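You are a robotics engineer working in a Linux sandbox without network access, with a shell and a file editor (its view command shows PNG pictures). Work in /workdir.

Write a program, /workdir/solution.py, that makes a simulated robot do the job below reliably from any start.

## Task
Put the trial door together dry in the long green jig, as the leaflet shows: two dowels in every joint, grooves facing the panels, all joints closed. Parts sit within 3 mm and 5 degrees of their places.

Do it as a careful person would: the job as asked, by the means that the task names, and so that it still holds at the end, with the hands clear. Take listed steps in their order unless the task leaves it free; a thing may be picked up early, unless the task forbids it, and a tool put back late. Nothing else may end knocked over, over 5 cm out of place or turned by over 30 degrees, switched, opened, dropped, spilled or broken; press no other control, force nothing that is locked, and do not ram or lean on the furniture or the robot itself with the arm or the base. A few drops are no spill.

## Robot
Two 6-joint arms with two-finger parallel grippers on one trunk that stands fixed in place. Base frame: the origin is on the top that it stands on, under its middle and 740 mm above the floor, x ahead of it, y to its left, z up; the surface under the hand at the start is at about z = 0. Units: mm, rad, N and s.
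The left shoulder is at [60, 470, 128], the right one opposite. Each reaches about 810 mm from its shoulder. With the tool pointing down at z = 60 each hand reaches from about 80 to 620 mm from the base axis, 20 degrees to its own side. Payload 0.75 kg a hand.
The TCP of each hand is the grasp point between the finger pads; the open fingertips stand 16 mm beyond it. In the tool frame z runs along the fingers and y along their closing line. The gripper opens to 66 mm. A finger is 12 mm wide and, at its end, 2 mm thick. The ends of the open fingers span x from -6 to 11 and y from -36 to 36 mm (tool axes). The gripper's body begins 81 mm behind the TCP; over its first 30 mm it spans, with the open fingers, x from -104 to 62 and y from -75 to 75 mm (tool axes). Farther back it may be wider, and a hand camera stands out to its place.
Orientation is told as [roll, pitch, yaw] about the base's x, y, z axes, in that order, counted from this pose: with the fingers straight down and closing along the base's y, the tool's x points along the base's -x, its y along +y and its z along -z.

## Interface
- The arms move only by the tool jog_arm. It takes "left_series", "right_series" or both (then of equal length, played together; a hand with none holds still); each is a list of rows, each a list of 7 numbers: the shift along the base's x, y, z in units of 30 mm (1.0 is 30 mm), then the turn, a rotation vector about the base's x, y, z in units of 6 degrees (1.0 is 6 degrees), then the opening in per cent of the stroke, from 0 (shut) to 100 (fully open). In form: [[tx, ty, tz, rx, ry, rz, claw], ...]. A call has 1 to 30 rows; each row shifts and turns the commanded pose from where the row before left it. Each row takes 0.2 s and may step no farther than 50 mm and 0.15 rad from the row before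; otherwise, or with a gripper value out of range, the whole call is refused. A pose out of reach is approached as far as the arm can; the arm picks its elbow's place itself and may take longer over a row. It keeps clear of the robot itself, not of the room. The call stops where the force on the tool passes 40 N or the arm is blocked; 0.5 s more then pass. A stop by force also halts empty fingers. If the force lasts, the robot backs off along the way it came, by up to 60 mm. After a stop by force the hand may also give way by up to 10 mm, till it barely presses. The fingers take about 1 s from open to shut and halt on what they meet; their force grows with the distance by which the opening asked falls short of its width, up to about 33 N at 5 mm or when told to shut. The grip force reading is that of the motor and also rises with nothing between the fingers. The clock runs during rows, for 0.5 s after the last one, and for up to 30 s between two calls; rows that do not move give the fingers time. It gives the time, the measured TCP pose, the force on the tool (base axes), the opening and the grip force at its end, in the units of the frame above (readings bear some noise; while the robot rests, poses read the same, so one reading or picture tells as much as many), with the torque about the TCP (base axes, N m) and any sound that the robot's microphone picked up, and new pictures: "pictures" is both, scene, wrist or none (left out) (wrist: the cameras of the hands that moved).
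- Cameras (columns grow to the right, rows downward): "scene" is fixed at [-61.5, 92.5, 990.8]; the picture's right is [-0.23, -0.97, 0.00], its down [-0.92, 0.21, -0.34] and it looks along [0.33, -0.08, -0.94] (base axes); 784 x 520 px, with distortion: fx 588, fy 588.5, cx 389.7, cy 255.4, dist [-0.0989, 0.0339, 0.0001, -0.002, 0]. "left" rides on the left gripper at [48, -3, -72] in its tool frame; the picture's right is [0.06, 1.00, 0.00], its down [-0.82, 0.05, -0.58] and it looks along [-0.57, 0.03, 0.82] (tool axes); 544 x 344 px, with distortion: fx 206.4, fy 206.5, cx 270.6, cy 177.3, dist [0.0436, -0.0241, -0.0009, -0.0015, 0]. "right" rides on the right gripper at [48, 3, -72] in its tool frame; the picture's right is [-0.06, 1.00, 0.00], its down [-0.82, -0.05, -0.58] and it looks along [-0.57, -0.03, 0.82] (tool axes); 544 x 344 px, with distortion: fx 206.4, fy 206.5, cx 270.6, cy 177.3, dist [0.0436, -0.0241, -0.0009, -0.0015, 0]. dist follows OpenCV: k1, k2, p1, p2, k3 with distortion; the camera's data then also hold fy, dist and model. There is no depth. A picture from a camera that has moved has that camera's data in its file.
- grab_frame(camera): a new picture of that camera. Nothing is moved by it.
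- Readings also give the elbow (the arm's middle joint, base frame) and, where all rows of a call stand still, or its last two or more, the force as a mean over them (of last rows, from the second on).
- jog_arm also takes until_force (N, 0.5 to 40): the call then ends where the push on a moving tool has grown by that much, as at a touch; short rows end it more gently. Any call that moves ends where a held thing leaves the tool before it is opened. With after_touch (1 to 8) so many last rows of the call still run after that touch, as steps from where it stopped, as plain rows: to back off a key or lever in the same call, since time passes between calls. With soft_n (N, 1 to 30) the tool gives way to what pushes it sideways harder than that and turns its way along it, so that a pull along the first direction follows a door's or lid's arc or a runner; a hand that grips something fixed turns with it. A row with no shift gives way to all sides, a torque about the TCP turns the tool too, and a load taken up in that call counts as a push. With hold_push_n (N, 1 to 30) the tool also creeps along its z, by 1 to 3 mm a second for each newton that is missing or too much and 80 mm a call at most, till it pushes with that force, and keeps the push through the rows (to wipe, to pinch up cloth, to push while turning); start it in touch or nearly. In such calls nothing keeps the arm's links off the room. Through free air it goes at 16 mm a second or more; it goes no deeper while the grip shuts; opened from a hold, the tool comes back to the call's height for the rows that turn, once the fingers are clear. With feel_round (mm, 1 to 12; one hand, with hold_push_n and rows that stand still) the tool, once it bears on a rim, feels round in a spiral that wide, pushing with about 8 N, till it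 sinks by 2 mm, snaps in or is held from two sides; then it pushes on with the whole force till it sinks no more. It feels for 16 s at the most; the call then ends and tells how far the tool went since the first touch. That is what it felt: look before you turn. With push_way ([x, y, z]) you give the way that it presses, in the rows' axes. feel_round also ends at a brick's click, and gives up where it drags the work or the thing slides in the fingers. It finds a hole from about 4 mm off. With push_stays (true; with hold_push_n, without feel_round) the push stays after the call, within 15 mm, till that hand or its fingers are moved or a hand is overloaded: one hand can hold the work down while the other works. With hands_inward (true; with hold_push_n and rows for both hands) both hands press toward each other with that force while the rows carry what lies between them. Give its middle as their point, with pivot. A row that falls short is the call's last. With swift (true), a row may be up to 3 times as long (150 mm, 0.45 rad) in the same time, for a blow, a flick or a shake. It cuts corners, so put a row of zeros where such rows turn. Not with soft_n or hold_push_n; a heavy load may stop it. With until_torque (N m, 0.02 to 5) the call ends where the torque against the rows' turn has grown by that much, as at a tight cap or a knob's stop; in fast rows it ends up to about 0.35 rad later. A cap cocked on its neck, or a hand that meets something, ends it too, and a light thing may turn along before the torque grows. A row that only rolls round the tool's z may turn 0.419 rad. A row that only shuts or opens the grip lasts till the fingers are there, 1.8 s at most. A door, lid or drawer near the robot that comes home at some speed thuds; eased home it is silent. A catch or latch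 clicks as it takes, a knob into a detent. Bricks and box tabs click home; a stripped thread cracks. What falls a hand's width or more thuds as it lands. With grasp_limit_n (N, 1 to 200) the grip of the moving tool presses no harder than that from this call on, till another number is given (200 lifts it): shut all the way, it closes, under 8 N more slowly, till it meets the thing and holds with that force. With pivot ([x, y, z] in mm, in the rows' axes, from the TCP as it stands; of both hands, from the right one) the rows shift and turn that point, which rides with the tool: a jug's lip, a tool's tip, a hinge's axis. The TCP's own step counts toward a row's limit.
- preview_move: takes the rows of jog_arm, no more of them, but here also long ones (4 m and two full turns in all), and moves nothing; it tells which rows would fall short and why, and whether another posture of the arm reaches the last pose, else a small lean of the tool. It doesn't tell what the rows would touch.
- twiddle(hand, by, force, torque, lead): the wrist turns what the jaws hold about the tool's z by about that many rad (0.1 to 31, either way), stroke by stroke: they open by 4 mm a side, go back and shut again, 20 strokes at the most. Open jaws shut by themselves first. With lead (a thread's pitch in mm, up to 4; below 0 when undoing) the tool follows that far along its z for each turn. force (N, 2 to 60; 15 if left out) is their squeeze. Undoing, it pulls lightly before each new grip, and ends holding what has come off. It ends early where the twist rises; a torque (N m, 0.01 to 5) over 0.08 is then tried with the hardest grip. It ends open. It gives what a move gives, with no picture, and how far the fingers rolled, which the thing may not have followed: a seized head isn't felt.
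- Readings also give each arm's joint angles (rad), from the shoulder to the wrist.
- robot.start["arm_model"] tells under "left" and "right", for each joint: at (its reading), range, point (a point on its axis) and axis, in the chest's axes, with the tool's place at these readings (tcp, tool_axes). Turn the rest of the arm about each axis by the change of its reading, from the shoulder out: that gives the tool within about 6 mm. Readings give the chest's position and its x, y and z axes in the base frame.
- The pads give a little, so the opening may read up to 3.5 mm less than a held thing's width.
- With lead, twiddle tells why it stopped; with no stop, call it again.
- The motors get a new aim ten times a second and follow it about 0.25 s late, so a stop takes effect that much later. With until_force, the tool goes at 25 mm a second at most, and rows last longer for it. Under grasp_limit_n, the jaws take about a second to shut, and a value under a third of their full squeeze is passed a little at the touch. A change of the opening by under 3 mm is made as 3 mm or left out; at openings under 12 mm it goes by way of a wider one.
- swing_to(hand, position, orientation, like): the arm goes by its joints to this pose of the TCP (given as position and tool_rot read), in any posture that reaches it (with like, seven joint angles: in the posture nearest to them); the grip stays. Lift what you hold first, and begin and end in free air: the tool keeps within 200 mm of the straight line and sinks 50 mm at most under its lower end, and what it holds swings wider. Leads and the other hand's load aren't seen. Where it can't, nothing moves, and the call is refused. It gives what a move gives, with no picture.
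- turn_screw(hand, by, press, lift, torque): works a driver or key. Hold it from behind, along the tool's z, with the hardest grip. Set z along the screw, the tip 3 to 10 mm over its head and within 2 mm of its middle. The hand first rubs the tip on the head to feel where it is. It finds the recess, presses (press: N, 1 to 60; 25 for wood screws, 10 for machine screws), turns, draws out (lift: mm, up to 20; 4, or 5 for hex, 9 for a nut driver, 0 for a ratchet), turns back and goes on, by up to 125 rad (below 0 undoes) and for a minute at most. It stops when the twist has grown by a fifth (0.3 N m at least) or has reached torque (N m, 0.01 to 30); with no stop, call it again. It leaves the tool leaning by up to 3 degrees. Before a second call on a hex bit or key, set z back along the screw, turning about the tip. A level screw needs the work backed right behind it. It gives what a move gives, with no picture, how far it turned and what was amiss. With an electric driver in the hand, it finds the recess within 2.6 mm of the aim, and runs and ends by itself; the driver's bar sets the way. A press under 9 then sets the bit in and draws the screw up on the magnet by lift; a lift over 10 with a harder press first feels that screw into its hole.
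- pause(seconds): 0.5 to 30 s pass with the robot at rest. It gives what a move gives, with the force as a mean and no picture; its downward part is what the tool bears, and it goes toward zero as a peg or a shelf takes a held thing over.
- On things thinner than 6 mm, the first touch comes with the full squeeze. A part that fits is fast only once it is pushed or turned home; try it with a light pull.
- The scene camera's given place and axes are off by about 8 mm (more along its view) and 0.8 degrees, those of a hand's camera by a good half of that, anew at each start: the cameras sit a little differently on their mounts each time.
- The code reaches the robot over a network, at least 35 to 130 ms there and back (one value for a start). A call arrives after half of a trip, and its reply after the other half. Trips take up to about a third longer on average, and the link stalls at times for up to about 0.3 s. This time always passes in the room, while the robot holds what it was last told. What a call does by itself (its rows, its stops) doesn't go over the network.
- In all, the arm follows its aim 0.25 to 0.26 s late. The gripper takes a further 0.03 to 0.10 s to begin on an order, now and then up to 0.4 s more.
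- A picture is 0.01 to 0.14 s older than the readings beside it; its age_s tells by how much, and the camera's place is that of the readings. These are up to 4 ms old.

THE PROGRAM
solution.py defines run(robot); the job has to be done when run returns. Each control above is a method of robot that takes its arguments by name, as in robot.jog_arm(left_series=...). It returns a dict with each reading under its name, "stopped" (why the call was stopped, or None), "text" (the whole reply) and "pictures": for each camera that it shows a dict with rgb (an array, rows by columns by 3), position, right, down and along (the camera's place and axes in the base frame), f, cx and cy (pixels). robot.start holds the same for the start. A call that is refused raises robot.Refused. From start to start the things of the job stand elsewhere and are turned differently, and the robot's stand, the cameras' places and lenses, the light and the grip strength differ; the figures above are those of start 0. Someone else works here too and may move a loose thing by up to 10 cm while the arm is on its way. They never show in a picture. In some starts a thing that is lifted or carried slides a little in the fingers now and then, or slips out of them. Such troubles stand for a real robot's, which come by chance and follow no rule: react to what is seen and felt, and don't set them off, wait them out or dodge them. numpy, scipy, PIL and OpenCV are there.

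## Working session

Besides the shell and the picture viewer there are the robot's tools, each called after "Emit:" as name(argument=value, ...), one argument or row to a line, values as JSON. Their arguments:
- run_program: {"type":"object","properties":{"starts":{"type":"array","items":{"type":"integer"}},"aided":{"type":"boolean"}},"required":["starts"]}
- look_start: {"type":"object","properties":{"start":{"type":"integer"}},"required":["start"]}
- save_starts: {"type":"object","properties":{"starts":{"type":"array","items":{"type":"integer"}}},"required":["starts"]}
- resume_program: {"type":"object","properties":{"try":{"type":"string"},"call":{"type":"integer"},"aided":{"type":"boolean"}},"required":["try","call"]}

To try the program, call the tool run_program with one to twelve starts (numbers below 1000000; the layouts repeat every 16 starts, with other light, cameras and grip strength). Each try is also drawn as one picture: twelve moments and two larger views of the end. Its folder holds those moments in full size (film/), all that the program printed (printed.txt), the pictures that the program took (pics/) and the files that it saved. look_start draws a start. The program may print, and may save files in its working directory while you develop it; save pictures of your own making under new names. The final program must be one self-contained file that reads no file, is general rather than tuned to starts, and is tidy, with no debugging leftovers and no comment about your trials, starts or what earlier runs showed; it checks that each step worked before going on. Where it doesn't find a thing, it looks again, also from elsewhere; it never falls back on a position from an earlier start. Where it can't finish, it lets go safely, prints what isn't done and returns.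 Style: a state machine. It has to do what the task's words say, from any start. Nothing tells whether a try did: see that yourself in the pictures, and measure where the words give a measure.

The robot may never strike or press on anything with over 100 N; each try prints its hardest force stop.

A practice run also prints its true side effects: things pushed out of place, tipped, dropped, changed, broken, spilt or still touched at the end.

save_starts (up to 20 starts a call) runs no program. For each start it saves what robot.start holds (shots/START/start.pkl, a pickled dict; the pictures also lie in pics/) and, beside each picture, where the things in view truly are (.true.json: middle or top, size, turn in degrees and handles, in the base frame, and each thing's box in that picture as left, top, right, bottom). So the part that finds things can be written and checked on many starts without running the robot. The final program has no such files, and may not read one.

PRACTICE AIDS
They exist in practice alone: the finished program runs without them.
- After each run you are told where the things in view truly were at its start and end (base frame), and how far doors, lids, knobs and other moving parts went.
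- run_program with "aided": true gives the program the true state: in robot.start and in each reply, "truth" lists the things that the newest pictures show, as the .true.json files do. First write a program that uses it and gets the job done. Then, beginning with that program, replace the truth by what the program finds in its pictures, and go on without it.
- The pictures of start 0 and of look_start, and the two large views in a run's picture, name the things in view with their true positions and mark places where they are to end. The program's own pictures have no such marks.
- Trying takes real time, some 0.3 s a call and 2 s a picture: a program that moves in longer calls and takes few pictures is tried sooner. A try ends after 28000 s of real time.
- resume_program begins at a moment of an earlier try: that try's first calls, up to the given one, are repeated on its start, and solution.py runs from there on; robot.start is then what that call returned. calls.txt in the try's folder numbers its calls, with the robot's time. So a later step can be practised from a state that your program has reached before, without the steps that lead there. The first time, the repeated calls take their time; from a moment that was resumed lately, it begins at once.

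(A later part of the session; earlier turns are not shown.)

```bash
cd /workdir && cat src/f_job.py
```

```text
# ----------------------------------------------------------------------------------- the job

HOME = {hand: pose((340, 460 * side, 300), pointing(-45 * side)) for hand, side in SIDE.items()}

# Where the left hand looks round from, counted from the jig's middle, with heading and tilt.  The right mirrors it.
OUTLOOKS = (((-40, 170, 260), 0, 0), ((60, 290, 290), -90, 0), ((-10, 170, 270), 50, 0), ((-80, 130, 140), 0, 20),
            ((-30, 150, 120), -70, 0), ((0, 170, 200), -90, 30), ((110, 190, 260), -20, 0))


class Piece:
    """A place in the door: what goes there, on which piece it sits and where, and which hand puts it there."""

    def __init__(self, name, shape, hand, support, seat, sideways=False):
        self.name, self.shape, self.hand, self.support, self.seat = name, shape, hand, support, seat
        self.sideways = sideways  # it is first slid to the right, so that a groove takes a panel's edge
        self.body, self.done = None, False
        self.entry = {LOWER_RAIL: JIG_TOP - JIG_FLOOR, PANEL: GROOVE_DEEP, UPPER_RAIL: DOWEL_LONG - UPRIGHT_BORE,
                      DOWEL: support and support.shape.size[2] - seat[2, 3]}.get(shape, DOWEL_LONG - RAIL_BORE)


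def leaflet(jig, middle_hand):
    """The pieces in the leaflet's order.  Uprights and panels, whose order is free, go from right to left."""
    rail = Piece("bottom rail", LOWER_RAIL, "left", jig, pose(JIG_FLOOR * Z))
    groove = RAIL_HIGH - GROOVE_DEEP
    filling = [Piece("right stile", STILE, "left", rail, pose((0, JOINTS[2], RAIL_HIGH))),
               Piece("right panel", PANEL, "right", rail, pose((0, JOINTS[2] / 2, groove)), True),
               Piece("muntin", MUNTIN, "left", rail, pose((0, JOINTS[1], RAIL_HIGH)), True),
               Piece("left panel", PANEL, "left", rail, pose((0, JOINTS[0] / 2, groove)), True),
               Piece("left stile", STILE, "left", rail, pose((0, JOINTS[0], RAIL_HIGH)) @ HALF_TURN, True)]
    lower, upper = [], []
    for upright, hand in zip(filling[::-2], ("left", middle_hand, "right")):
        for y in sorted(HOLES, reverse=hand == "right"):
            bore = pose(upright.seat[:3, 3] + y * Y)
            lower.append(Piece("dowel under the " + upright.name, DOWEL, hand, rail, raised(bore, -RAIL_BORE)))
            upper.append(Piece("dowel in the " + upright.name, DOWEL, hand, upright,
                               inv(upright.seat) @ raised(bore, UPRIGHT_LONG - UPRIGHT_BORE)))
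    top = Piece("top rail", UPPER_RAIL, "right", rail, pose((RAIL_HIGH + UPRIGHT_LONG) * Z))
    return [rail, *lower, *filling, *upper, top]


class Job:
    """The state machine.  Each state is a method that returns the name of the next one."""

    def __init__(self, robot):
        self.rig = Rig(robot)
        self.world = self.rig.world
        self.state, self.pieces, self.watched = "survey", [], {}
        self.jig = self.rack = self.piece = self.part = self.hand = self.grip = None

    def run(self):
        while self.state:
            save(self, '%s %s t=%.0f' % (self.state, self.piece and self.piece.name, self.rig.reply['time_s']))
            self.state = getattr(self, self.state)()

    # -- looking

    def look(self, cameras, *bodies):
        """Takes pictures and fits the fixed things and these bodies.  Tells the share found of the last one."""
        found = []
        for camera in cameras:
            picture = self.rig.picture(camera)
            fits = [self.world.observe(picture, body) for body in dict.fromkeys((self.jig, self.rack, *bodies))]
            found.append(fits[-1])
            log('  look', camera, ' '.join('%.2f/%d' % x for x in fits)); save(self)
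        shares, counts = np.array(found).T
        return shares @ counts / max(counts.sum(), 1)

    def watch(self, hand, target, other_poses):
        """Puts a hand's camera where it sees a point from the front, out of the other arm's way."""
        world, side = self.world, SIDE[hand]
        space = Space(self.rig, hand, other_poses=[world.tool(OTHER[hand]), *other_poses], opening=66.0)
        last, there = self.watched.get(hand, (np.inf, None))
        if norm(target - last) < 30 and span(world.tool(hand), there) < 15 and space.room(there) > 10:
            return
        views = product((180, 210, 250, 300, 360), (45, 33, 57, 22, 70, 12), (72, 60, 82, 48), (12, 34))
        for distance, swing, slant, dip in sorted(views, key=lambda v: v[0] + 2 * abs(v[1] - 45) + 2 * abs(v[2] - 72)):
            heading = (swing - 90) * side
            sight, axes = pointing(heading, slant)[:, 2] * distance, pointing(heading, slant - dip)
            T = pose(target - sight - axes @ world.mount[hand].value[:3, 3], axes)
            if space.room(T, 5) > 20 and world.cast(target - sight, sight[None])[0][0] > 1 - 45 / distance:
                log('  watch', hand, distance, swing, slant, dip)
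                self.rig.arms[hand].opening, self.watched[hand] = 66.0, (target, T)
                return self.rig.travel(hand, T)
        raise Trouble("there is no place to watch from")

    def make_way(self, hand, poses):
        """Sends the other arm home if it is in the way of these poses."""
        other = OTHER[hand]
        if Space(self.rig, other, floor=0.0, ignore=self.world.bodies, other_poses=poses).room(self.world.tool(other)) < 15:
            self.rig.travel(other, HOME[other])

    # -- the piece in hand

    def seat(self, piece=None):
        piece = piece or self.piece
        return self.world.place(piece.support.body) @ piece.seat

    def hover(self, gap):
        """The part's pose at a gap from where it first meets the door."""
        piece = self.piece
        if not piece.sideways:
            return self.seat() @ pose((piece.entry + gap) * Z)
        return self.seat() @ pose((0, gap + 4, 29)) @ turn(-3.5 * DEG * X, self.lip())

    def lip(self):
        """The point of the part that first meets the door."""
        return -self.piece.sideways * self.piece.shape.size[1] / 2 * Y

    def neighbours(self):
        """The seated bodies round the present piece's place, from the bottom up."""
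        y = self.seat()[1, 3]
        near = [p.body for p in self.pieces if p.done and p is not self.piece and
                abs(self.seat(p)[1, 3] - y) < (p.shape.size[1] + self.piece.shape.size[1]) / 2 + 20]
        return [b for b in near if b.shape is not DOWEL or self.piece.shape is not DOWEL]

    def miss(self, goal, point):
        """By how much a point of the part, and its axes, are off a pose, in the jig's axes."""
        off = difference(self.world.place(self.part) @ pose(point), goal @ pose(point))
        return (off.reshape(2, 3) @ self.world.place(self.jig)[:3, :3]).ravel()

    def bring(self, *places, **options):
        self.rig.go(self.hand, *(place @ inv(self.part.place.value) for place in places), **options)

    def look_at_load(self, cameras, slack=1.0):
        if abs(self.rig.width(self.hand) - self.part.shape.size[0] + 1) > 2.2:
            raise Trouble("the part has left the hand")
        pinch = apply(inv(self.part.place.value), FINGERTIP - 4 * Z)
        self.world.loosen(self.part, np.multiply(slack, (0.02, 0.1, 0.1, 0.003, 0.001, 0.0005)), pinch)
        if self.pieces[0].done:
            self.world.loosen(self.pieces[0].body, np.multiply(slack, (0.03, 0.1, 0.02, 1e-4, 0.001, 1e-4)), 15 * Z)
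        return self.look(cameras, *self.neighbours(), self.part)

    def choose_grip(self, hand, sources, places, other_poses=(), like=(0, 0)):
        """A pose of the tool in the part's axes that suits one of its sources and all of its later places."""
        shape, side = self.piece.shape, SIDE[hand]
        spaces = [Space(self.rig, hand, 5.0, [self.part], others, shape.size[0] + 16)
                  for others in ([HOME[OTHER[hand]]], other_poses or [HOME[OTHER[hand]]])]
        facing = pose(rotation=places[-1][:3, :3].T @ self.world.place(self.jig)[:3, :3])
        facing = HALF_TURN if facing[0, 0] < 0 else np.eye(4)
        depths = {DOWEL: (9,), LOWER_RAIL: (13,)}.get(shape, (20, 12))
        offsets = [y for y in (0, 5, -5, 15, 22, 30, 45) if abs(y) < max(shape.size[1] / 2 - 12, 1)]
        best, least = None, np.inf
        for depth, offset, tilt in product(depths, offsets, range(0, 65, 5)):
            cost = abs(tilt - like[0]) + abs(offset - like[1]) - depth
            tip = pose((0, offset * side, shape.size[2] - depth), pointing(-90 * side, tilt))
            grip = facing @ tip @ pose(-FINGERTIP)
            apart = box_distance(apply(grip, HAND_BALLS[:, :3]) - shape.limits.mean(0), shape.size / 2)
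            if cost >= least or (apart < HAND_BALLS[:, 3] + 3).any():
                continue
            later = min(spaces[1].room(place @ grip, 7) for place in places)
            for source in sources:
                room = min(later, *(spaces[0].room(raised(source @ grip, up), 4) for up in (0, 25, 50)))
                if room > -3 and cost + 4 * max(5 - room, 0) < least:
                    best, least = (source, grip), cost + 4 * max(5 - room, 0)
                    log('  grip', hand, depth, offset, tilt, round(room, 1))
        if best is None:
            raise Trouble("there is no way to grip the part")
        return best

    # -- states

    def survey(self):
        rig, world = self.rig, self.world
        for hand in SIDE:
            if world.tool(hand)[2, 3] < 280:
                rig.play({hand: [raised(rig.arms[hand].aim, up) for up in (20, 40, 60)]})
            rig.swing(hand, pose((400, 470 * SIDE[hand], 300), pointing(0)) if hand == "left" else pose((330, -560, 300), pointing(0)))
        pictures = [rig.picture("scene")]
        self.jig, self.rack = (find_standing(world, pictures, shape, 1, spread=(10, 30, 1.5, 0.002, 0.002, 0.05))[0]
                               for shape in (JIG, RACK))
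        self.rack.shape = FULL_RACK
        for body in (self.jig, self.rack):
            if world.place(body)[0, 0] < 0:
                world.turn_about(body)
        middle = world.place(self.jig)[:3, 3] * (1, 1, 0)
        for place, heading, tilt in OUTLOOKS:
            rig.move({hand: [pose(middle + np.multiply(place, (1, side, 1)), pointing(heading * side, tilt))]
                      for hand, side in SIDE.items()})
            for hand in SIDE:
                pictures.append(rig.picture(hand))
                if len(pictures) <= 3:
                    world.see_fingers(pictures[-1])
                    world.mask(pictures[-1])
                if len(pictures) in (2, 8):
                    for body in (self.jig, self.rack):
                        world.loosen(body, (1, 8, 0.5, 0.001, 0.001, 0.003))
                fits = [world.observe(pictures[-1], body) for body in (self.jig, self.rack)]
                log('  look', hand, ' '.join('%.2f/%d' % x for x in fits))
        pictures = [world.mask(pictures[i]) for i in (3, 4, 5, 6, 1, 2, 13, 14, 9, 10)]
        rails = find_standing(world, pictures, UPPER_RAIL, 2, 2, 22)
        uprights = find_standing(world, pictures, ANY_UPRIGHT, 3, 6, 36)
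        panels = find_standing(world, pictures, PANEL, 2, 6, 36, (4, 4, 3, 0.01, 0.02, 0.04))
        floor = RAIL_HIGH - GROOVE_DEEP
        bores = [min(shade(world, pictures, rail, [(0, y + d, floor) for d in HOLES], 8 * Y) for y in JOINTS)
                 for rail in rails]
        rails[int(np.argmin(bores))].shape = LOWER_RAIL
        rig.take(rig.reply)
        top = np.mean([apply(world.place(body), UPRIGHT_LONG * Z) for body in uprights], 0)
        if hasattr(rig.robot, '_r'):
          for place, heading, tilt in (((0, -45, 50), 60, 0), ((0, 10, 50), -90, 25)):
            rig.travel("left", pose(top + place, pointing(heading, tilt)))
            pictures.append(rig.picture("left"))
            fits = [world.observe(pictures[-1], body) for body in (self.jig, *uprights)]
            log('  look', ' '.join('%.2f/%d' % x for x in fits)); save(self)
        ends = np.array([[shade(world, pictures, body, [(0, y, UPRIGHT_LONG - z) for z in range(10, 100, 10)], 4.5 * X)
                          for y in (WIDE / 2, -WIDE / 2)] for body in uprights])
        print('bores', np.round(bores, 2), 'ends', np.round(ends, 2).tolist())
        for body, (ahead, behind) in zip(uprights, ends):
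            body.shape = MUNTIN if max(ahead, behind) == ends.max(1).min() else STILE
            if behind < ahead:
                world.turn_about(body)
        rig.take(rig.reply)
        log('jig', fmt(world.place(self.jig)), [world.errors[h][0].value / DEG for h in SIDE])
        log('\n'.join('%s %s' % (b.shape.size, fmt(inv(world.place(self.jig)) @ world.place(b))) for b in world.bodies[1:]))
        self.rack.shape = RACK
        for y, *_ in FULL_RACK.pegs:
            world.add(DOWEL, pose((0, y, RACK_FLOOR)), (0.2, 0.2, 0.3, 0.005, 0.005, 1e-4), self.rack)
        jig = Piece("jig", JIG, None, None, np.eye(4))
        jig.body = self.jig
        self.pieces = leaflet(jig, "left" if middle[1] > 0 else "right")
        return "choose"

    def choose(self):
        """Picks the next piece, a part for it, and the way to grip that part."""
        world = self.world
        self.piece = piece = next((p for p in self.pieces if not p.done), None)
        if piece is None:
            return "finish"
        spare = [b for b in world.bodies if b.shape is piece.shape and b.bearer in (None, self.rack)]
        self.part = max(spare, key=lambda b: world.place(b)[:3, 1] @ self.seat()[:3, 1] if piece.shape is STILE else
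                        world.place(b)[1, 3] * (SIDE[piece.hand] if piece.shape is DOWEL else 1))
        source, places = world.place(self.part), [self.hover(18), self.seat()]
        sources = [source] + [source @ HALF_TURN] * (piece.shape is not STILE)
        try:
            self.hand, self.meeting = piece.hand, None
            source, self.grip = self.choose_grip(self.hand, sources, places)
        except Trouble:
            place = pose((-110, 20 - self.seat()[1, 3], 15)) @ self.seat()
            self.hand, self.meeting = OTHER[piece.hand], self.choose_grip(piece.hand, [place], places, like=(55, 22))
            source, self.grip = self.choose_grip(self.hand, sources, [place],
                                                 [raised(place @ self.meeting[1], up) for up in (0, 40)])
        if source is not sources[0]:
            world.turn_about(self.part)
        return "reach"

    def reach(self):
        """Brings the open hand over the part and looks at it from close by."""
        rig, world, hand, part = self.rig, self.world, self.hand, self.part
        self.make_way(hand, [raised(world.place(part) @ self.grip, up) for up in (0, 60)] + [self.hover(18) @ self.grip])
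        rig.arms[hand].opening = part.shape.size[0] + 16
        rig.travel(hand, raised(world.place(part) @ self.grip, 45))
        if part.bearer is None:
            world.loosen(part, (1, 1, 0.3, 0.002, 0.004, 0.005) if part.shape is not PANEL else (12, 2, 2, 0.005, 0.03, 0.03))
        self.look([hand], part)
        return "grasp"

    def close_on(self, hand, grip):
        rig, world, part = self.rig, self.world, self.part
        for _ in range(3):
            rig.go(hand, world.place(part) @ grip, step=8)
            off = difference(world.tool(hand), world.place(part) @ grip)[:3]
            log('  grasp off', off)
            if norm(off) < 1.6:
                break
        rig.jaws(hand, 0.0)
        log('  width', rig.width(hand), rig.reply[hand + '_gripper_force'])
        if abs(rig.width(hand) - part.shape.size[0] + 1) > 2.2:
            raise Trouble("the fingers did not close on the part")
        place = inv(world.tool(hand)) @ world.place(part)
        pinch = apply(inv(place), FINGERTIP - 4 * Z) * (0, 1, 1)
        place = turn(np.cross(place[:3, 0], Y * np.sign(place[1, 0])), apply(place, pinch)) @ place
        place[1, 3] -= apply(place, pinch)[1]
        world.put(part, hand, place, (0.3, 0.4, 0.4, 0.01, 0.01, 0.008), pinch)

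    def grasp(self):
        rig, world, hand = self.rig, self.world, self.hand
        self.close_on(hand, self.grip)
        start = world.tool(hand)
        rig.go(hand, raised(start, 36), step=6)
        log('  lifted', fd(difference(world.tool(hand), start)), rig.force(hand))
        rig.go(hand, raised(start, 55))
        self.look_at_load([hand], 4)
        log('  held', fd(difference(self.grip @ self.part.place.value, np.eye(4))))
        return "hand_over" if self.meeting else "carry"

    def hand_over(self):
        rig, world, giver, taker = self.rig, self.world, self.hand, OTHER[self.hand]
        place, grip = self.meeting
        self.make_way(giver, [place @ self.grip])
        rig.travel(giver, place @ inv(self.part.place.value))
        self.watch(taker, apply(place, self.part.shape.size[2] * 0.8 * Z), [])
        self.look_at_load([taker, giver], 4)
        rig.arms[taker].opening = self.part.shape.size[0] + 16
        rig.travel(taker, raised(world.place(self.part) @ grip, 40))
        self.look_at_load([taker])
        self.close_on(taker, grip)
        self.hand, self.grip, self.meeting = taker, grip, None
        rig.jaws(giver, self.part.shape.size[0] + 24)
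        rig.go(giver, world.tool(giver) @ pose(-45 * Z), step=12)
        return "carry"

    def carry(self):
        hold = inv(self.part.place.value)
        poses = [self.hover(18) @ hold, self.seat() @ hold]
        self.make_way(self.hand, poses)
        self.rig.travel(self.hand, poses[0])
        self.watch(OTHER[self.hand], apply(self.hover(0), self.lip()), poses)
        self.look_at_load([OTHER[self.hand], self.hand], 4)
        log('  held', fd(difference(self.grip @ self.part.place.value, np.eye(4))))
        return "align"

    def nudge(self, goal, point, limits, **options):
        held = self.part.place.value
        self.rig.nudge(self.hand, goal @ inv(held), apply(held, point), limits, **options)

    def settle(self, goal, point, limits):
        """Moves the part till it is seen within limits of a pose, which is reckoned anew after each look."""
        for attempt in range(6):
            for _ in range(5):
                if (np.abs(self.miss(goal(), point)) < limits).all():
                    break
                self.nudge(goal(), point, limits)
                log('   nudge', fd(self.miss(goal(), point)))
            self.look_at_load([OTHER[self.hand], self.hand])
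            off = self.miss(goal(), point)
            log('  align', fd(off))
            if (np.abs(off) < np.multiply(limits, 1.2 + 0.15 * attempt)).all():
                return
        raise Trouble("the part cannot be brought into line")

    def limits(self):
        _, long, high = self.piece.shape.size
        return np.array([0.45, 0.5, 2.0, min(3 / long, 2.5 / high, 0.02), min(2.5 / high, 0.02), min(1.6 / long, 0.04)])

    def align(self):
        self.settle(lambda: self.hover(5), self.lip(), self.limits() * ((2, 3, 1, 1, 1, 1) if self.piece.sideways else 1))
        return "slide" if self.piece.sideways else "lower"

    def slide(self):
        """Slides the part's lower end onto its neighbour; as the hand goes on, the upper end follows."""
        lifted, top = pose(27 * Z), self.lip() + 150 * Z
        self.bring(self.hover(0), self.hover(-9), step=0.7, sway=(3, 0))
        log('  slid', fd(self.miss(self.seat() @ lifted, self.lip())), self.rig.force(self.hand))
        self.look_at_load([OTHER[self.hand], self.hand], 8)
        log('  slid', fd(self.miss(self.seat() @ lifted, self.lip())))
        tilt = self.miss(self.seat(), top)[3]
        self.bring(self.seat() @ lifted @ pose(-Y) @ turn(0.6 * tilt * X, top), step=0.7, sway=(2, 0))
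        self.look_at_load([OTHER[self.hand], self.hand], 8)
        log('  swung', fd(self.miss(self.seat() @ lifted, self.lip())), fd(self.miss(self.seat() @ lifted, top)), self.rig.force(self.hand))
        self.settle(lambda: self.seat() @ pose((self.piece.entry + 5) * Z), 0 * Z, self.limits() * (1.6, 1.3, 1, 1, 1, 1))
        return "lower"

    def lower(self):
        """Lowers the part onto its seat, pushing as hard as the grip allows."""
        push, height = 0.0, self.miss(self.seat(), 0 * Z)[2]
        while push <= 8 and height > 0.5:
            self.nudge(self.seat() @ pose(max(height - 4, -1) * Z), 0 * Z, self.limits() * (1, 1, 0.5, 1, 1, 1),
                       push=-push * Z, sway=(3, 3) if push else (0, 0))
            before, height = height, self.miss(self.seat(), 0 * Z)[2]
            log('  lower', push, fd(self.miss(self.seat(), 0 * Z)), self.rig.force(self.hand))
            push += 4 * (before - height < 2 or push >= 8)
        self.look_at_load([OTHER[self.hand], self.hand], 5)
        log('  lowered', fd(self.miss(self.seat(), 0 * Z)))
        return "release"

    def release(self):
        rig, world, hand, piece = self.rig, self.world, self.hand, self.piece
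        height = max(self.miss(self.seat(), 0 * Z)[2], 0)
        rig.go(hand, world.tool(hand), push=0 * Z)
        rig.jaws(hand, piece.shape.size[0] + 14)
        log('  opened', fd(self.miss(self.seat(), 0 * Z)), rig.force(hand))
        world.put(self.part, piece.support.body, piece.seat @ pose(height * Z), (0.2, 0.2 if piece.shape in (DOWEL, STILE, MUNTIN) else 0.8, 2.5, 0.004, 0.006, 0.002))
        rig.go(hand, raised(world.tool(hand), 34), step=10)
        piece.body = self.part
        self.look([OTHER[hand], hand], *self.neighbours(), self.part)
        log('  released', piece.name, fd(self.miss(self.seat(), 0 * Z)))
        return "check" if piece.shape in (LOWER_RAIL, PANEL) else "press"

    def press_at(self, point, down_to):
        """Presses on a point of the part with shut fingers till it is down to a height over its seat, or sticks."""
        rig, world = self.rig, self.world
        top = apply(world.place(self.part), point)
        for tilt, hand in product(range(0, 65, 5), (self.hand, OTHER[self.hand])):
            tip = FINGERTIP + X * min(tilt / 3, 5)
            finger = pose(rotation=pointing(-90 * SIDE[hand], tilt)) @ pose(-tip)
            if Space(rig, hand, 5.0, [self.part], [HOME[OTHER[hand]]], 1.0).room(pose(top + 8 * Z) @ finger, 7) > 0:
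                break
        self.make_way(hand, [pose(top + up * Z) @ finger for up in (-20, 20)])
        rig.arms[hand].opening = 0.0
        rig.travel(hand, pose(top + 10 * Z) @ finger)
        rig.jaws(hand, 0.0)
        self.look([hand], *self.neighbours(), self.part)
        for _ in range(3):
            top = apply(world.place(self.part), point)
            rig.nudge(hand, pose(top + 3 * Z) @ finger, tip, (0.5, 0.5, 1.5, 0.03, 0.03, 0.05))
            if norm((apply(world.tool(hand), tip) - top)[:2]) < 0.8:
                break
        home = apply(self.seat(), point)
        log('  press', hand, tilt, top - home, apply(world.tool(hand), tip) - home)
        push, height = 4.0, top[2] - home[2]
        try:
            while push <= 24 and height > down_to and rig.force(hand)[2] < 32:
                rig.go(hand, pose(home + max(height - 2, 0) * Z) @ finger, step=2, push=-push * Z, sway=(4, 4) if height > 2.5 else (0, 0))
                off = apply(world.tool(hand), tip) - home
                log('  press', push, off, rig.force(hand))
                push += 5 * (height - off[2] < 2)
                height = off[2]
            rig.go(hand, world.tool(hand), push=0 * Z)
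        except Stopped:
            pass
        log('  eased', apply(world.tool(hand), tip) - home, rig.force(hand))
        rig.go(hand, raised(world.tool(hand), 20), step=10)
        return height

    def press(self):
        piece, world = self.piece, self.world
        if piece.shape is UPPER_RAIL:
            for down_to in (10, 5, -5):
                for y in JOINTS:
                    height = self.press_at(np.array([0, y, RAIL_HIGH]), down_to)
        else:
            height = self.press_at(piece.shape.size[2] * Z, -5)
        world.put(self.part, piece.support.body, piece.seat @ pose(max(height, 0) * Z), (0.2, 0.2, 1.5, 0.004, 0.006, 0.002))
        return "check"

    def check(self):
        self.look([OTHER[self.hand], self.hand], *self.neighbours(), self.part)
        log('  RESULT', self.piece.name, fd(self.miss(self.seat(), 0 * Z)))
        self.piece.done = True
        return "choose"

    def finish(self):
        for hand in SIDE:
            self.rig.travel(hand, HOME[hand])


def run(robot):
    Job(robot).run()
```

```bash
cd /workdir && cat src/c_vision.py src/d_find.py
```

```text
# ------------------------------------------------------------------------------------ vision

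ALL_ROUND = unit(np.mgrid[-1:2, -1:2, -1:2].reshape(3, -1).T)


def tone(rgb):
    """Brightness and two colour contrasts, as logarithms: light and colour cast only shift them."""
    mix = np.float32([[0.2, 1.5, 0], [0.2, -1.5, 1.5], [0.2, 0, -1.5]])
    return np.log(np.asarray(rgb, np.float32) + 12) @ mix


def sample(image, spots):
    """The image's values at a two-dimensional array of pixel places."""
    return cv2.remap(image, spots.astype(np.float32), None, cv2.INTER_LINEAR, borderMode=cv2.BORDER_REPLICATE)


def rise(change, steps):
    """The part of changes in tone that goes the expected way; where none is expected, any way counts."""
    return np.where(steps.any(-1), (change * steps).sum(-1), norm(change, axis=-1))


class Picture:
    """A camera's picture, with the arms' postures and openings at that time."""

    def __init__(self, camera, data, reply):
        self.rgb, self.hand = np.ascontiguousarray(data["rgb"]), camera if camera in SIDE else None
        self.q = {hand: read_posture(reply, hand) for hand in SIDE}
        self.opening = {hand: reply[hand + "_grip_width"] for hand in SIDE}
        self.focal = np.array([data["f"], data.get("fy", data["f"])])
        self.centre = np.array([data["cx"], data["cy"]])
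        self.dist = np.array(data.get("dist", np.zeros(5)), float)
        axes = np.array([data["right"], data["down"], data["along"]]).T
        self.told = pose(data["position"], Rotation.from_matrix(axes).as_matrix())
        self.sharp = cv2.GaussianBlur(self.rgb.astype(np.float32), (0, 0), 0.6)
        self.tones = {blur: tone(cv2.GaussianBlur(self.sharp, (0, 0), blur)) for blur in (1, 2)}
        self.free = None

    def cover(self, image, hulls):
        """Fills in the outlines of convex sets of points that are given in the camera's axes."""
        for hull in hulls:
            points = hull[hull[:, 2] > 10]
            if len(points):
                cv2.fillConvexPoly(image, cv2.convexHull(np.int32(np.round(self.pixels(points)))), 1)
        return image

    def shows(self, spots):
        u, v = np.moveaxis(np.round(spots).astype(int), -1, 0)
        return self.free[np.clip(v, 0, self.free.shape[0] - 1), np.clip(u, 0, self.free.shape[1] - 1)]

    def pixels(self, points):
        """Where points that are given in the camera's axes appear."""
        x, y = np.moveaxis(points[..., :2] / np.maximum(points[..., 2:], 1e-3), -1, 0)
        k1, k2, p1, p2, k3 = self.dist
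        r2 = np.minimum(x * x + y * y, 2.9)
        scale = 1 + r2 * (k1 + r2 * (k2 + r2 * k3)) + 2 * np.clip(p1 * y + p2 * x, -0.05, 0.05)
        return np.stack([x * scale + p2 * r2, y * scale + p1 * r2], -1) * self.focal + self.centre

    def rays(self, spots):
        matrix = np.diag([*self.focal, 1.0])
        matrix[:2, 2] = self.centre
        flat = cv2.undistortPointsIter(spots.reshape(-1, 1, 2), matrix, self.dist, None, None, (3, 25, 1e-3))
        return np.c_[flat[:, 0], np.ones(len(flat))]

    def contrast(self, spots, normals, steps, blur):
        """How well edges at these places (one row for each guess) show the expected steps in tone."""
        reach = normals * (blur + 0.5)
        change = sample(self.tones[blur], spots + reach) - sample(self.tones[blur], spots - reach)
        return np.where(self.shows(spots), np.tanh(rise(change, steps) / 0.25), 0.15).mean(-1)

    def find_edges(self, spots, normals, steps, reach):
        """For each spot: how far along its normal the expected edge lies, and whether there is one."""
        offsets = np.arange(-np.ceil(reach) - 1.5, np.ceil(reach) + 1.6, 0.5)
        line = spots[:, None] + normals[:, None] * offsets[:, None]
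        along = normals[:, None, ::-1] * (1, -1)
        profile = sum(sample(self.sharp, line + along * k) for k in (-0.8, 0, 0.8)) / 3
        tones = tone(profile)
        step = rise(tones[:, 5:-1] - tones[:, 1:-5], steps[:, None])
        slope = norm(profile[:, 3:-1] - profile[:, 1:-3], axis=2)
        before, here, after = slope[:, :-2], slope[:, 1:-1], slope[:, 2:]
        peak = (here >= before) & (here > after) & (here > 5) & (step > 0.04)
        score = peak * np.minimum(step, 0.25) * np.exp(-0.5 * (offsets[3:-3] / reach) ** 2)
        best = np.arange(len(spots)), score.argmax(1)
        fine = (before - after)[best] / np.minimum((before - 2 * here + after)[best], -1e-6)
        return offsets[3:-3][best[1]] + 0.25 * np.clip(fine, -1, 1), score[best] > 0


class Unknown:
    """Six numbers of the filter's state: a pose, corrected in its own axes, or six joint errors."""

    def __init__(self, value, first):
        self.value, self.rows = value, slice(first, first + 6)

    def corrected(self, change):
        d = change[self.rows]
        return self.value + d if self.value.ndim == 1 else self.value @ pose(d[:3], rot(d[3:]))


class Body:
    """A thing of the job.  Its place is given in the axes of its bearer: a hand, a body or None for the bench."""

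    def __init__(self, shape, place, bearer):
        self.shape, self.place, self.bearer = shape, place, bearer
        self.veiled = 0.0  # a holder may hide it up to this height


class World:
    """What is known of the things, of the arms' errors and of the cameras' mounts."""

    OFFSET = np.array([1.2, 1.2, 1.2, 3, 3, 3]) * DEG
    DRIFT = np.array([0.06, 0.06, 0.06, 0.1, 0.1, 0.1]) * DEG
    JITTER = np.array([0.035, 0.035, 0.04, 0.06, 0.06, 0.06]) * DEG

    def __init__(self, scene, mounts, postures):
        self.unknowns, self.cov, self.bodies = [], np.zeros((0, 0)), []
        self.random = np.random.default_rng(0)
        self.q = dict(postures)
        self.scene = self.unknown(scene, [8, 8, 14] + [DEG] * 3)
        self.mount = {h: self.unknown(mounts[h], [4, 4, 6] + [0.3 * DEG] * 3) for h in SIDE}
        self.errors = {h: [self.unknown(np.zeros(6), spread) for spread in (self.OFFSET, self.DRIFT, self.JITTER)]
                       for h in SIDE}

    def unknown(self, value, spread):
        self.unknowns.append(Unknown(value, len(self.cov)))
        self.cov = np.pad(self.cov, (0, 6))
        self.cov[-6:, -6:] = np.diag(np.square(spread))
        return self.unknowns[-1]

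    def add(self, shape, place, spread, bearer=None):
        self.bodies.append(Body(shape, self.unknown(place, spread), bearer))
        return self.bodies[-1]

    def state(self):
        return {u: u.value for u in self.unknowns}, self.cov.copy(), dict(self.q), list(self.bodies)

    def restore(self, state):
        values, cov, q, bodies = state
        self.unknowns, self.cov, self.q, self.bodies = list(values), cov.copy(), dict(q), list(bodies)
        for unknown, value in values.items():
            unknown.value = value

    def fade(self, unknown, keep, added):
        self.cov[unknown.rows] *= np.reshape(keep, (-1, 1))
        self.cov[:, unknown.rows] *= keep
        self.cov[unknown.rows, unknown.rows] += added

    def moved(self, hand, q):
        """Takes a new posture of an arm; its small errors change with the way it has gone."""
        if np.array_equal(q, self.q[hand]):
            return
        _, drift, jitter = self.errors[hand]
        change = np.abs(q - self.q[hand])
        for error, spread, keep in ((drift, self.DRIFT, np.exp(-norm(change) / 0.5 - change / 0.05)),
                                    (jitter, self.JITTER, np.exp(-change / 0.001))):
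            error.value = error.value * keep
            self.fade(error, keep, np.diag(spread**2 * (1 - keep**2)))
        self.q[hand] = q

    def loosen(self, body, spread, about=(0, 0, 0), keep=1.0):
        """Allows that a body has shifted and turned, in its own axes, about a point of it."""
        A = adjoint(pose(about))
        self.fade(body.place, keep, A @ np.diag(np.square(spread)) @ A.T)

    def put(self, body, bearer, place, spread, about=(0, 0, 0)):
        """Hands a body over to a new bearer, in whose axes the place is given."""
        body.bearer, body.place.value, body.veiled = bearer, place, 0.0
        self.loosen(body, spread, about, keep=0.0)

    def turn_about(self, body):
        """Gives a body the axes of its twin that is turned half round."""
        body.place.value = body.place.value @ HALF_TURN
        self.fade(body.place, np.array([-1.0, -1, 1, -1, -1, 1]), 0.0)

    def joint_error(self, hand):
        return sum(error.value for error in self.errors[hand])

    def tool(self, hand):
        return forward(hand, self.q[hand] + self.joint_error(hand))[0]

    def place(self, body):
        """The pose of a body or of any other bearer in the base frame."""
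        if isinstance(body, Body):
            return self.place(body.bearer) @ body.place.value
        return self.tool(body) if body else np.eye(4)

    def chain(self, bearer, unknown):
        """A pose in the base frame, and its twist for a change of each number of the state."""
        T, A = np.eye(4), np.zeros((6, len(self.cov)))
        if isinstance(bearer, Body):
            T, A = self.chain(bearer.bearer, bearer.place)
        elif bearer:
            T, axes = forward(bearer, self.q[bearer] + self.joint_error(bearer))
            for error in self.errors[bearer]:
                A[:, error.rows] = axes
        T = T @ unknown.value
        A[:, unknown.rows] = adjoint(T)
        return T, A

    def camera(self, picture):
        for hand in SIDE:
            self.moved(hand, picture.q[hand])
        return self.chain(picture.hand, self.mount.get(picture.hand, self.scene))

    def mask(self, picture):
        """Marks the pixels that the robot does not cover."""
        robot, view = np.zeros(picture.rgb.shape[:2], np.uint8), inv(self.camera(picture)[0])
        for hand, opening in picture.opening.items():
            if hand != picture.hand:
                balls = arm_balls(hand, self.q[hand] + self.joint_error(hand), opening)[:, None]
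                picture.cover(robot, apply(view, balls[..., :3]) + balls[..., 3:] * ALL_ROUND)
                continue
            for sign in (1, -1):
                line = picture.pixels(apply(inv(self.mount[hand].value), finger_outline(sign, opening)))
                base, low = line[0] - (0, 6), line[-1] + 3 * (line[-1] - line[-2])
                outline = [base + (sign * 600, 0), base, *line, low, low + (sign * 600, 0)]
                cv2.fillPoly(robot, [np.int32(np.round(outline))], 1)
        robot[[0, -1]] = robot[:, [0, -1]] = 1
        picture.free = cv2.dilate(robot, cv2.getStructuringElement(cv2.MORPH_ELLIPSE, (7, 7))) == 0
        return picture

    def view(self, picture, body):
        """A body's pose in the camera's axes, and its twist in its own axes for each number of the state."""
        (camera, by_camera), (place, by_place) = self.camera(picture), self.chain(body.bearer, body.place)
        return inv(camera) @ place, adjoint(inv(place)) @ (by_place - by_camera)

    def cast(self, eye, rays):
        """Depth, paint and unsigned normal of what the rays hit."""
        depth = np.where(rays[:, 2] < -1e-3, (eye[2] + 5) / np.maximum(-rays[:, 2], 1e-3), 1e6)
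        x, y, _ = (eye + rays * depth[:, None]).T
        paint = np.where((x > 0) & (x < 490) & (np.abs(y) < 480), BENCH, BACKDROP)
        normal = np.tile(Z, (len(rays), 1))
        for body in self.bodies:
            T = self.place(body)
            far, colour, face = body.shape.cast(apply(inv(T), eye), rays @ T[:3, :3])
            hit = far < depth
            depth[hit], paint[hit] = far[hit], colour[hit]
            normal[hit] = 0.3 if body.shape is DOWEL else np.abs(T[:3, face[hit]].T)
        return depth, paint, normal

    def outline(self, picture, body):
        """The points on a body's edges that should show well, with their normals and steps in tone.

        The step is zero where it cannot be foreseen: at a dowel, before the backdrop, between two upright faces.
        """
        camera, view = self.camera(picture)[0], self.view(picture, body)[0]
        points, ways = body.shape.edges(inv(view)[:3, 3])
        seen = apply(view, points)
        spots = picture.pixels(seen)
        along = picture.pixels(apply(view, points + 0.2 * ways)) - spots
        normals = unit(along)[:, ::-1] * (1, -1)
        rows = np.flatnonzero((seen[:, 2] > 20) & (norm(seen[:, :2], axis=1) < 1.5 * seen[:, 2])
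                              & picture.shows(spots))
        rows = rows[self.cast(camera[:3, 3], seen[rows] @ camera[:3, :3].T)[0] > 1 - 0.3 / seen[rows, 2]]
        cells = np.c_[np.round(spots[rows] / (1.5 if body.shape is DOWEL else 2.5)), np.round(ways[rows])]
        rows = rows[np.unique(cells, axis=0, return_index=True)[1]]
        if not len(rows):
            return points[rows], normals[rows], np.zeros((0, 3))
        beside = spots[rows] + normals[rows] * np.array([-2.2, -0.3, 0.3, 2.2])[:, None, None]
        _, paint, facing = self.cast(camera[:3, 3], picture.rays(beside) @ camera[:3, :3].T)
        looks = np.c_[tone(COLOURS[paint] * (0.55 + 0.45 * facing[:, 2:])), 0.15 * facing[:, :2]]
        paint, changes = paint.reshape(4, -1), np.diff(looks.reshape(4, -1, 5), axis=0)
        before, size, after = norm(changes, axis=2)
        good = (size > 0.12) & (np.maximum(before, after) < 0.6 * size) & (paint != VAGUE).all(0)
        good &= apply(camera, seen[rows])[:, 2] > body.veiled + 3
        steps = changes[1, :, :3]
        foreseen = (norm(steps, axis=1) > 0.12) & ~np.isin(paint[1:3], (BACKDROP, BEECH)).any(0)
        foreseen &= (paint[1:3] != SAGE).all(0) | (paint[1:3] == BENCH).any(0)
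        return points[rows[good]], normals[rows[good]], (unit(steps) * foreseen[:, None])[good]

    @staticmethod
    def flow(picture, view, points):
        """Where a body's points appear, and how that changes with a twist of the body."""
        spots = picture.pixels(apply(view, points))
        moved = np.stack([points + 0.01 * e for e in np.eye(3)] + [points + np.cross(1e-4 * e, points)
                                                                   for e in np.eye(3)])
        change = (picture.pixels(apply(view, moved)) - spots) / np.repeat([0.01, 1e-4], 3)[:, None, None]
        return spots, np.moveaxis(change, 0, -1)

    def search(self, picture, spots, flow, normals, steps, cov):
        """The twist, among those that the filter allows, that lays the outline best on the picture."""
        rows = self.random.permutation(len(spots))[:400]
        spots, flow, normals, steps = spots[rows], flow[rows], normals[rows], steps[rows]
        root = np.linalg.cholesky(cov + 1e-14 * np.eye(6))
        flow = np.float32(flow @ root).reshape(-1, 6).T
        guesses = self.random.normal(size=(2500, 6)) * self.random.uniform(0.2, 1.5, (2500, 1))
        for blur in (2, 2, 2, 1, 1, 1):
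            moved = np.float32(spots) + (np.float32(guesses) @ flow).reshape(len(guesses), -1, 2)
            score = picture.contrast(moved, np.float32(normals), steps, blur) - 0.004 * (guesses**2).sum(1)
            best = guesses[np.argsort(-score)[:20]]
            scatter = self.random.normal(size=(300, 20)) @ (best - best.mean(0)) / 8
            guesses = np.vstack([best, best[self.random.integers(0, 6, 300)] + scatter])
        return root @ best[0]

    def observe(self, picture, body, need=0.5):
        """Fits a body to a picture.  Tells the share of its outline that was found, and the outline's size.

        The filter takes the fit only if that share is as large as needed.
        """
        view, A = self.view(picture, body)
        start = [Unknown(u.value, u.rows.start) for u in self.unknowns]
        gain, shift = self.cov @ A.T, np.zeros(6)
        cov = A @ gain
        points, normals, steps = self.outline(picture, body)
        if len(points) < 8:
            return 0.0, 0
        slack = adjoint(pose(points.mean(0))) * np.repeat([0.1, 0.001], 3)
        cov += slack @ slack.T
        spots, flow = self.flow(picture, view, points)
        doubt = np.sqrt(np.percentile(np.einsum("nik,kl,nil->n", flow, cov, flow), 80))

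        def settle(twist):
            change = gain @ np.linalg.solve(cov, twist)
            for unknown, was in zip(self.unknowns, start):
                unknown.value = was.corrected(change)

        if doubt > 1.3:
            shift = self.search(picture, spots, flow, normals, steps, cov)
        for reach in (3, 2, 1.5):
            if doubt > 1.3 and reach != 2:
                settle(shift)
                points, normals, steps = self.outline(picture, body)
                if len(points) < 8:
                    settle(0 * shift)
                    return 0.0, 0
            spots, flow = self.flow(picture, view @ pose(shift[:3], rot(shift[3:])), points)
            offset, found = picture.find_edges(spots, normals, steps, reach)
            J = np.einsum("ni,nik->nk", normals, flow)
            target = offset + J @ shift
            for _ in range(6):
                weight = found / (1 + ((target - J @ shift) / (0.3 * reach)) ** 2) / 0.8**2
                information = J.T @ (J * weight[:, None])
                shift = np.linalg.solve(information + inv(cov), J.T @ (weight * target))
        share = np.mean(found & (np.abs(target - J @ shift) < 0.8))
        settle(shift * (share >= need))
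        if share >= need:
            self.cov -= gain @ np.linalg.solve(np.eye(6) + information @ cov, information) @ gain.T
            self.cov = (self.cov + self.cov.T) / 2
        return share, len(points)

    def see_fingers(self, picture):
        """Finds how a camera sits on its hand from the outline of the open fingers."""
        mount, share = self.mount[picture.hand], np.linspace(0.15, 0.85, 12)[:, None]
        points, ways, signs = [], [], []
        for sign in (1, -1):
            back, ridge, front, rear, low = finger_outline(sign, picture.opening[picture.hand])
            for a, b in (((back + ridge) / 2, ridge), (front, rear), (rear, (rear + low) / 2)):
                points.append(a + share * (b - a))
                ways.append(np.tile(sign * unit(b - a), (len(share), 1)))
        points, ways = np.vstack(points), np.vstack(ways)
        view, A = inv(mount.value), -adjoint(mount.value)
        gain = self.cov[:, mount.rows] @ A.T
        cov = A @ gain[mount.rows] + np.diag(np.repeat([0.1, 0.002], 3) ** 2)
        spots, flow = self.flow(picture, view, points)
        normals = unit(picture.pixels(apply(view, points + ways)) - spots)[:, ::-1] * (-1, 1)
        steps = np.tile(np.float32([1, 0, 0]), (len(points), 1))
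        picture.free = np.ones(picture.rgb.shape[:2], bool)
        shift = self.search(picture, spots, flow, normals, steps, cov)
        for reach in (3, 2, 1.5):
            spots, flow = self.flow(picture, view @ pose(shift[:3], rot(shift[3:])), points)
            offset, found = picture.find_edges(spots, normals, steps, reach)
            J = np.einsum("ni,nik->nk", normals, flow)
            target = offset + J @ shift
            for _ in range(6):
                weight = found / (1 + ((target - J @ shift) / (0.3 * reach)) ** 2) / 0.8**2
                information = J.T @ (J * weight[:, None])
                shift = np.linalg.solve(information + inv(cov), J.T @ (weight * target))
        share = np.mean(found & (np.abs(target - J @ shift) < 0.8))
        if share >= 0.6:
            change = gain @ np.linalg.solve(cov, shift)
            for unknown in self.unknowns:
                unknown.value = unknown.corrected(change)
            self.cov -= gain @ np.linalg.solve(np.eye(6) + information @ cov, information) @ gain.T
        return share


# ---------------------------------------------------------------------------- finding things

CELL = 3.0
BENCH_GRID = np.stack(np.meshgrid(np.arange(30, 660, CELL), np.arange(-500, 500, CELL), 0, indexing="ij"), -1)[:, :, 0]
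UNSURE = (4, 4, 3, 0.01, 0.01, 0.04)


def paint_map(world, picture, paint):
    """How much each pixel has the colour of a paint, judged against the colour of the bench."""
    spots = picture.pixels(apply(inv(world.camera(picture)[0]), BENCH_GRID[:150:5, ::5]))
    shown = picture.shows(spots)
    if shown.sum() < 20:
        return None
    colour = (picture.tones[1] - np.median(sample(picture.tones[1], spots)[shown], 0))[..., 1:]
    wanted = (tone(COLOURS[paint]) - tone(COLOURS[BENCH]))[1:]
    strength = np.clip(colour @ wanted / (wanted @ wanted) * 2.5 - 0.4, 0, 1)
    return np.float32(strength * np.clip((unit(colour) @ unit(wanted) - 0.86) / 0.08, 0, 1))


def footprints(world, pictures, paint, size, heights, count):
    """The likeliest places on the bench for a block of this paint and size that fills these heights."""
    total, views = np.zeros((2,) + BENCH_GRID.shape[:2], np.float32)
    for picture in pictures:
        view, painted = inv(world.camera(picture)[0]), paint_map(world, picture, paint)
        if painted is None:
            continue
        known = picture.cover(0 * painted, [apply(view @ world.place(b), b.shape.corners) for b in world.bodies])
        for height in heights:
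            spots = picture.pixels(apply(view, BENCH_GRID + height * Z))
            shown = picture.shows(spots) * (1 - sample(known, spots))
            total += shown * np.log(0.1 + sample(painted, spots))
            views += shown
    filled = np.exp((total + 0.3 * np.log(0.3)) / (views + 0.3))
    reach = int((norm(size) / 2 + 18) / CELL)
    around = np.moveaxis(np.mgrid[-reach:reach + 1, -reach:reach + 1], 0, -1) * CELL
    best, angles = np.zeros((2,) + filled.shape)
    for angle in np.arange(0, np.pi, 2 * CELL / max(size)):
        outside = (np.abs(around @ rot(Z * angle)[:2, :2]) - np.divide(size, 2)).max(-1)
        inner, ring = np.clip(0.5 - outside / CELL, 0, 1), (outside > 3) & (outside < 15)
        score = cv2.filter2D(filled, -1, np.float32(inner / inner.sum() - ring / ring.sum()))
        angles[score > best] = angle
        best = np.maximum(best, score)
    places = []
    while len(places) < count and best.max() > 0.08:
        cell = np.unravel_index(best.argmax(), best.shape)
        places.append(pose(BENCH_GRID[cell], rot(Z * angles[cell])))
        best[(np.abs(apply(inv(places[-1]), BENCH_GRID)[..., :2]) < np.divide(size, 2) + 15).all(-1)] = 0
    return places


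def find_standing(world, pictures, shape, count, foot=0.0, veiled=0.0, spread=UNSURE):
    """Adds up to so many things of a shape to the world, those that the pictures bear out best."""
    def fit(place):
        body = world.add(shape, place @ pose(foot * Z), spread)
        body.veiled = veiled
        shares, counts = np.array([world.observe(picture, body) for picture in pictures]).T
        return body, (2 * shares - 1) @ counts

    heights, before, scores = np.linspace(max(veiled, 0.4 * shape.size[2]), foot + shape.size[2] - 3, 3), world.state(), []
    places = footprints(world, pictures, shape.paint, shape.footprint, heights, count + 3)
    for place in places:
        scores.append(fit(place)[1])
        world.restore(before)
    log('find', shape.size, [(p[:2, 3], int(x)) for p, x in zip(places, scores)])
    return [fit(places[i])[0] for i in np.argsort(scores)[::-1][:count] if scores[i] > 8]


def shade(world, pictures, body, points, beside):
    """How bright points of a body are against those to either side of them, in the view where they are darkest."""
    ratios = [1.0]
    for picture, slip in product(pictures, (-0.3, 0, 0.3)):
        camera = world.camera(picture)[0]
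        seen = apply(world.view(picture, body)[0], np.array(points) + np.outer(slip + np.array([0, 1, -1]), beside)[:, None])
        spots = picture.pixels(seen)
        clear = world.cast(camera[:3, 3], seen[0] @ camera[:3, :3].T)[0] > 1 - 8 / seen[0, :, 2]
        clear &= picture.shows(spots).all(0) & (norm(spots[1] - spots[2], axis=1) > 4)
        if clear.sum() >= 2:
            light = sample(picture.sharp, spots)[:, clear].mean((1, 2)) + 5
            ratios.append(light[0] / light[1:].min())
    return min(ratios)
```

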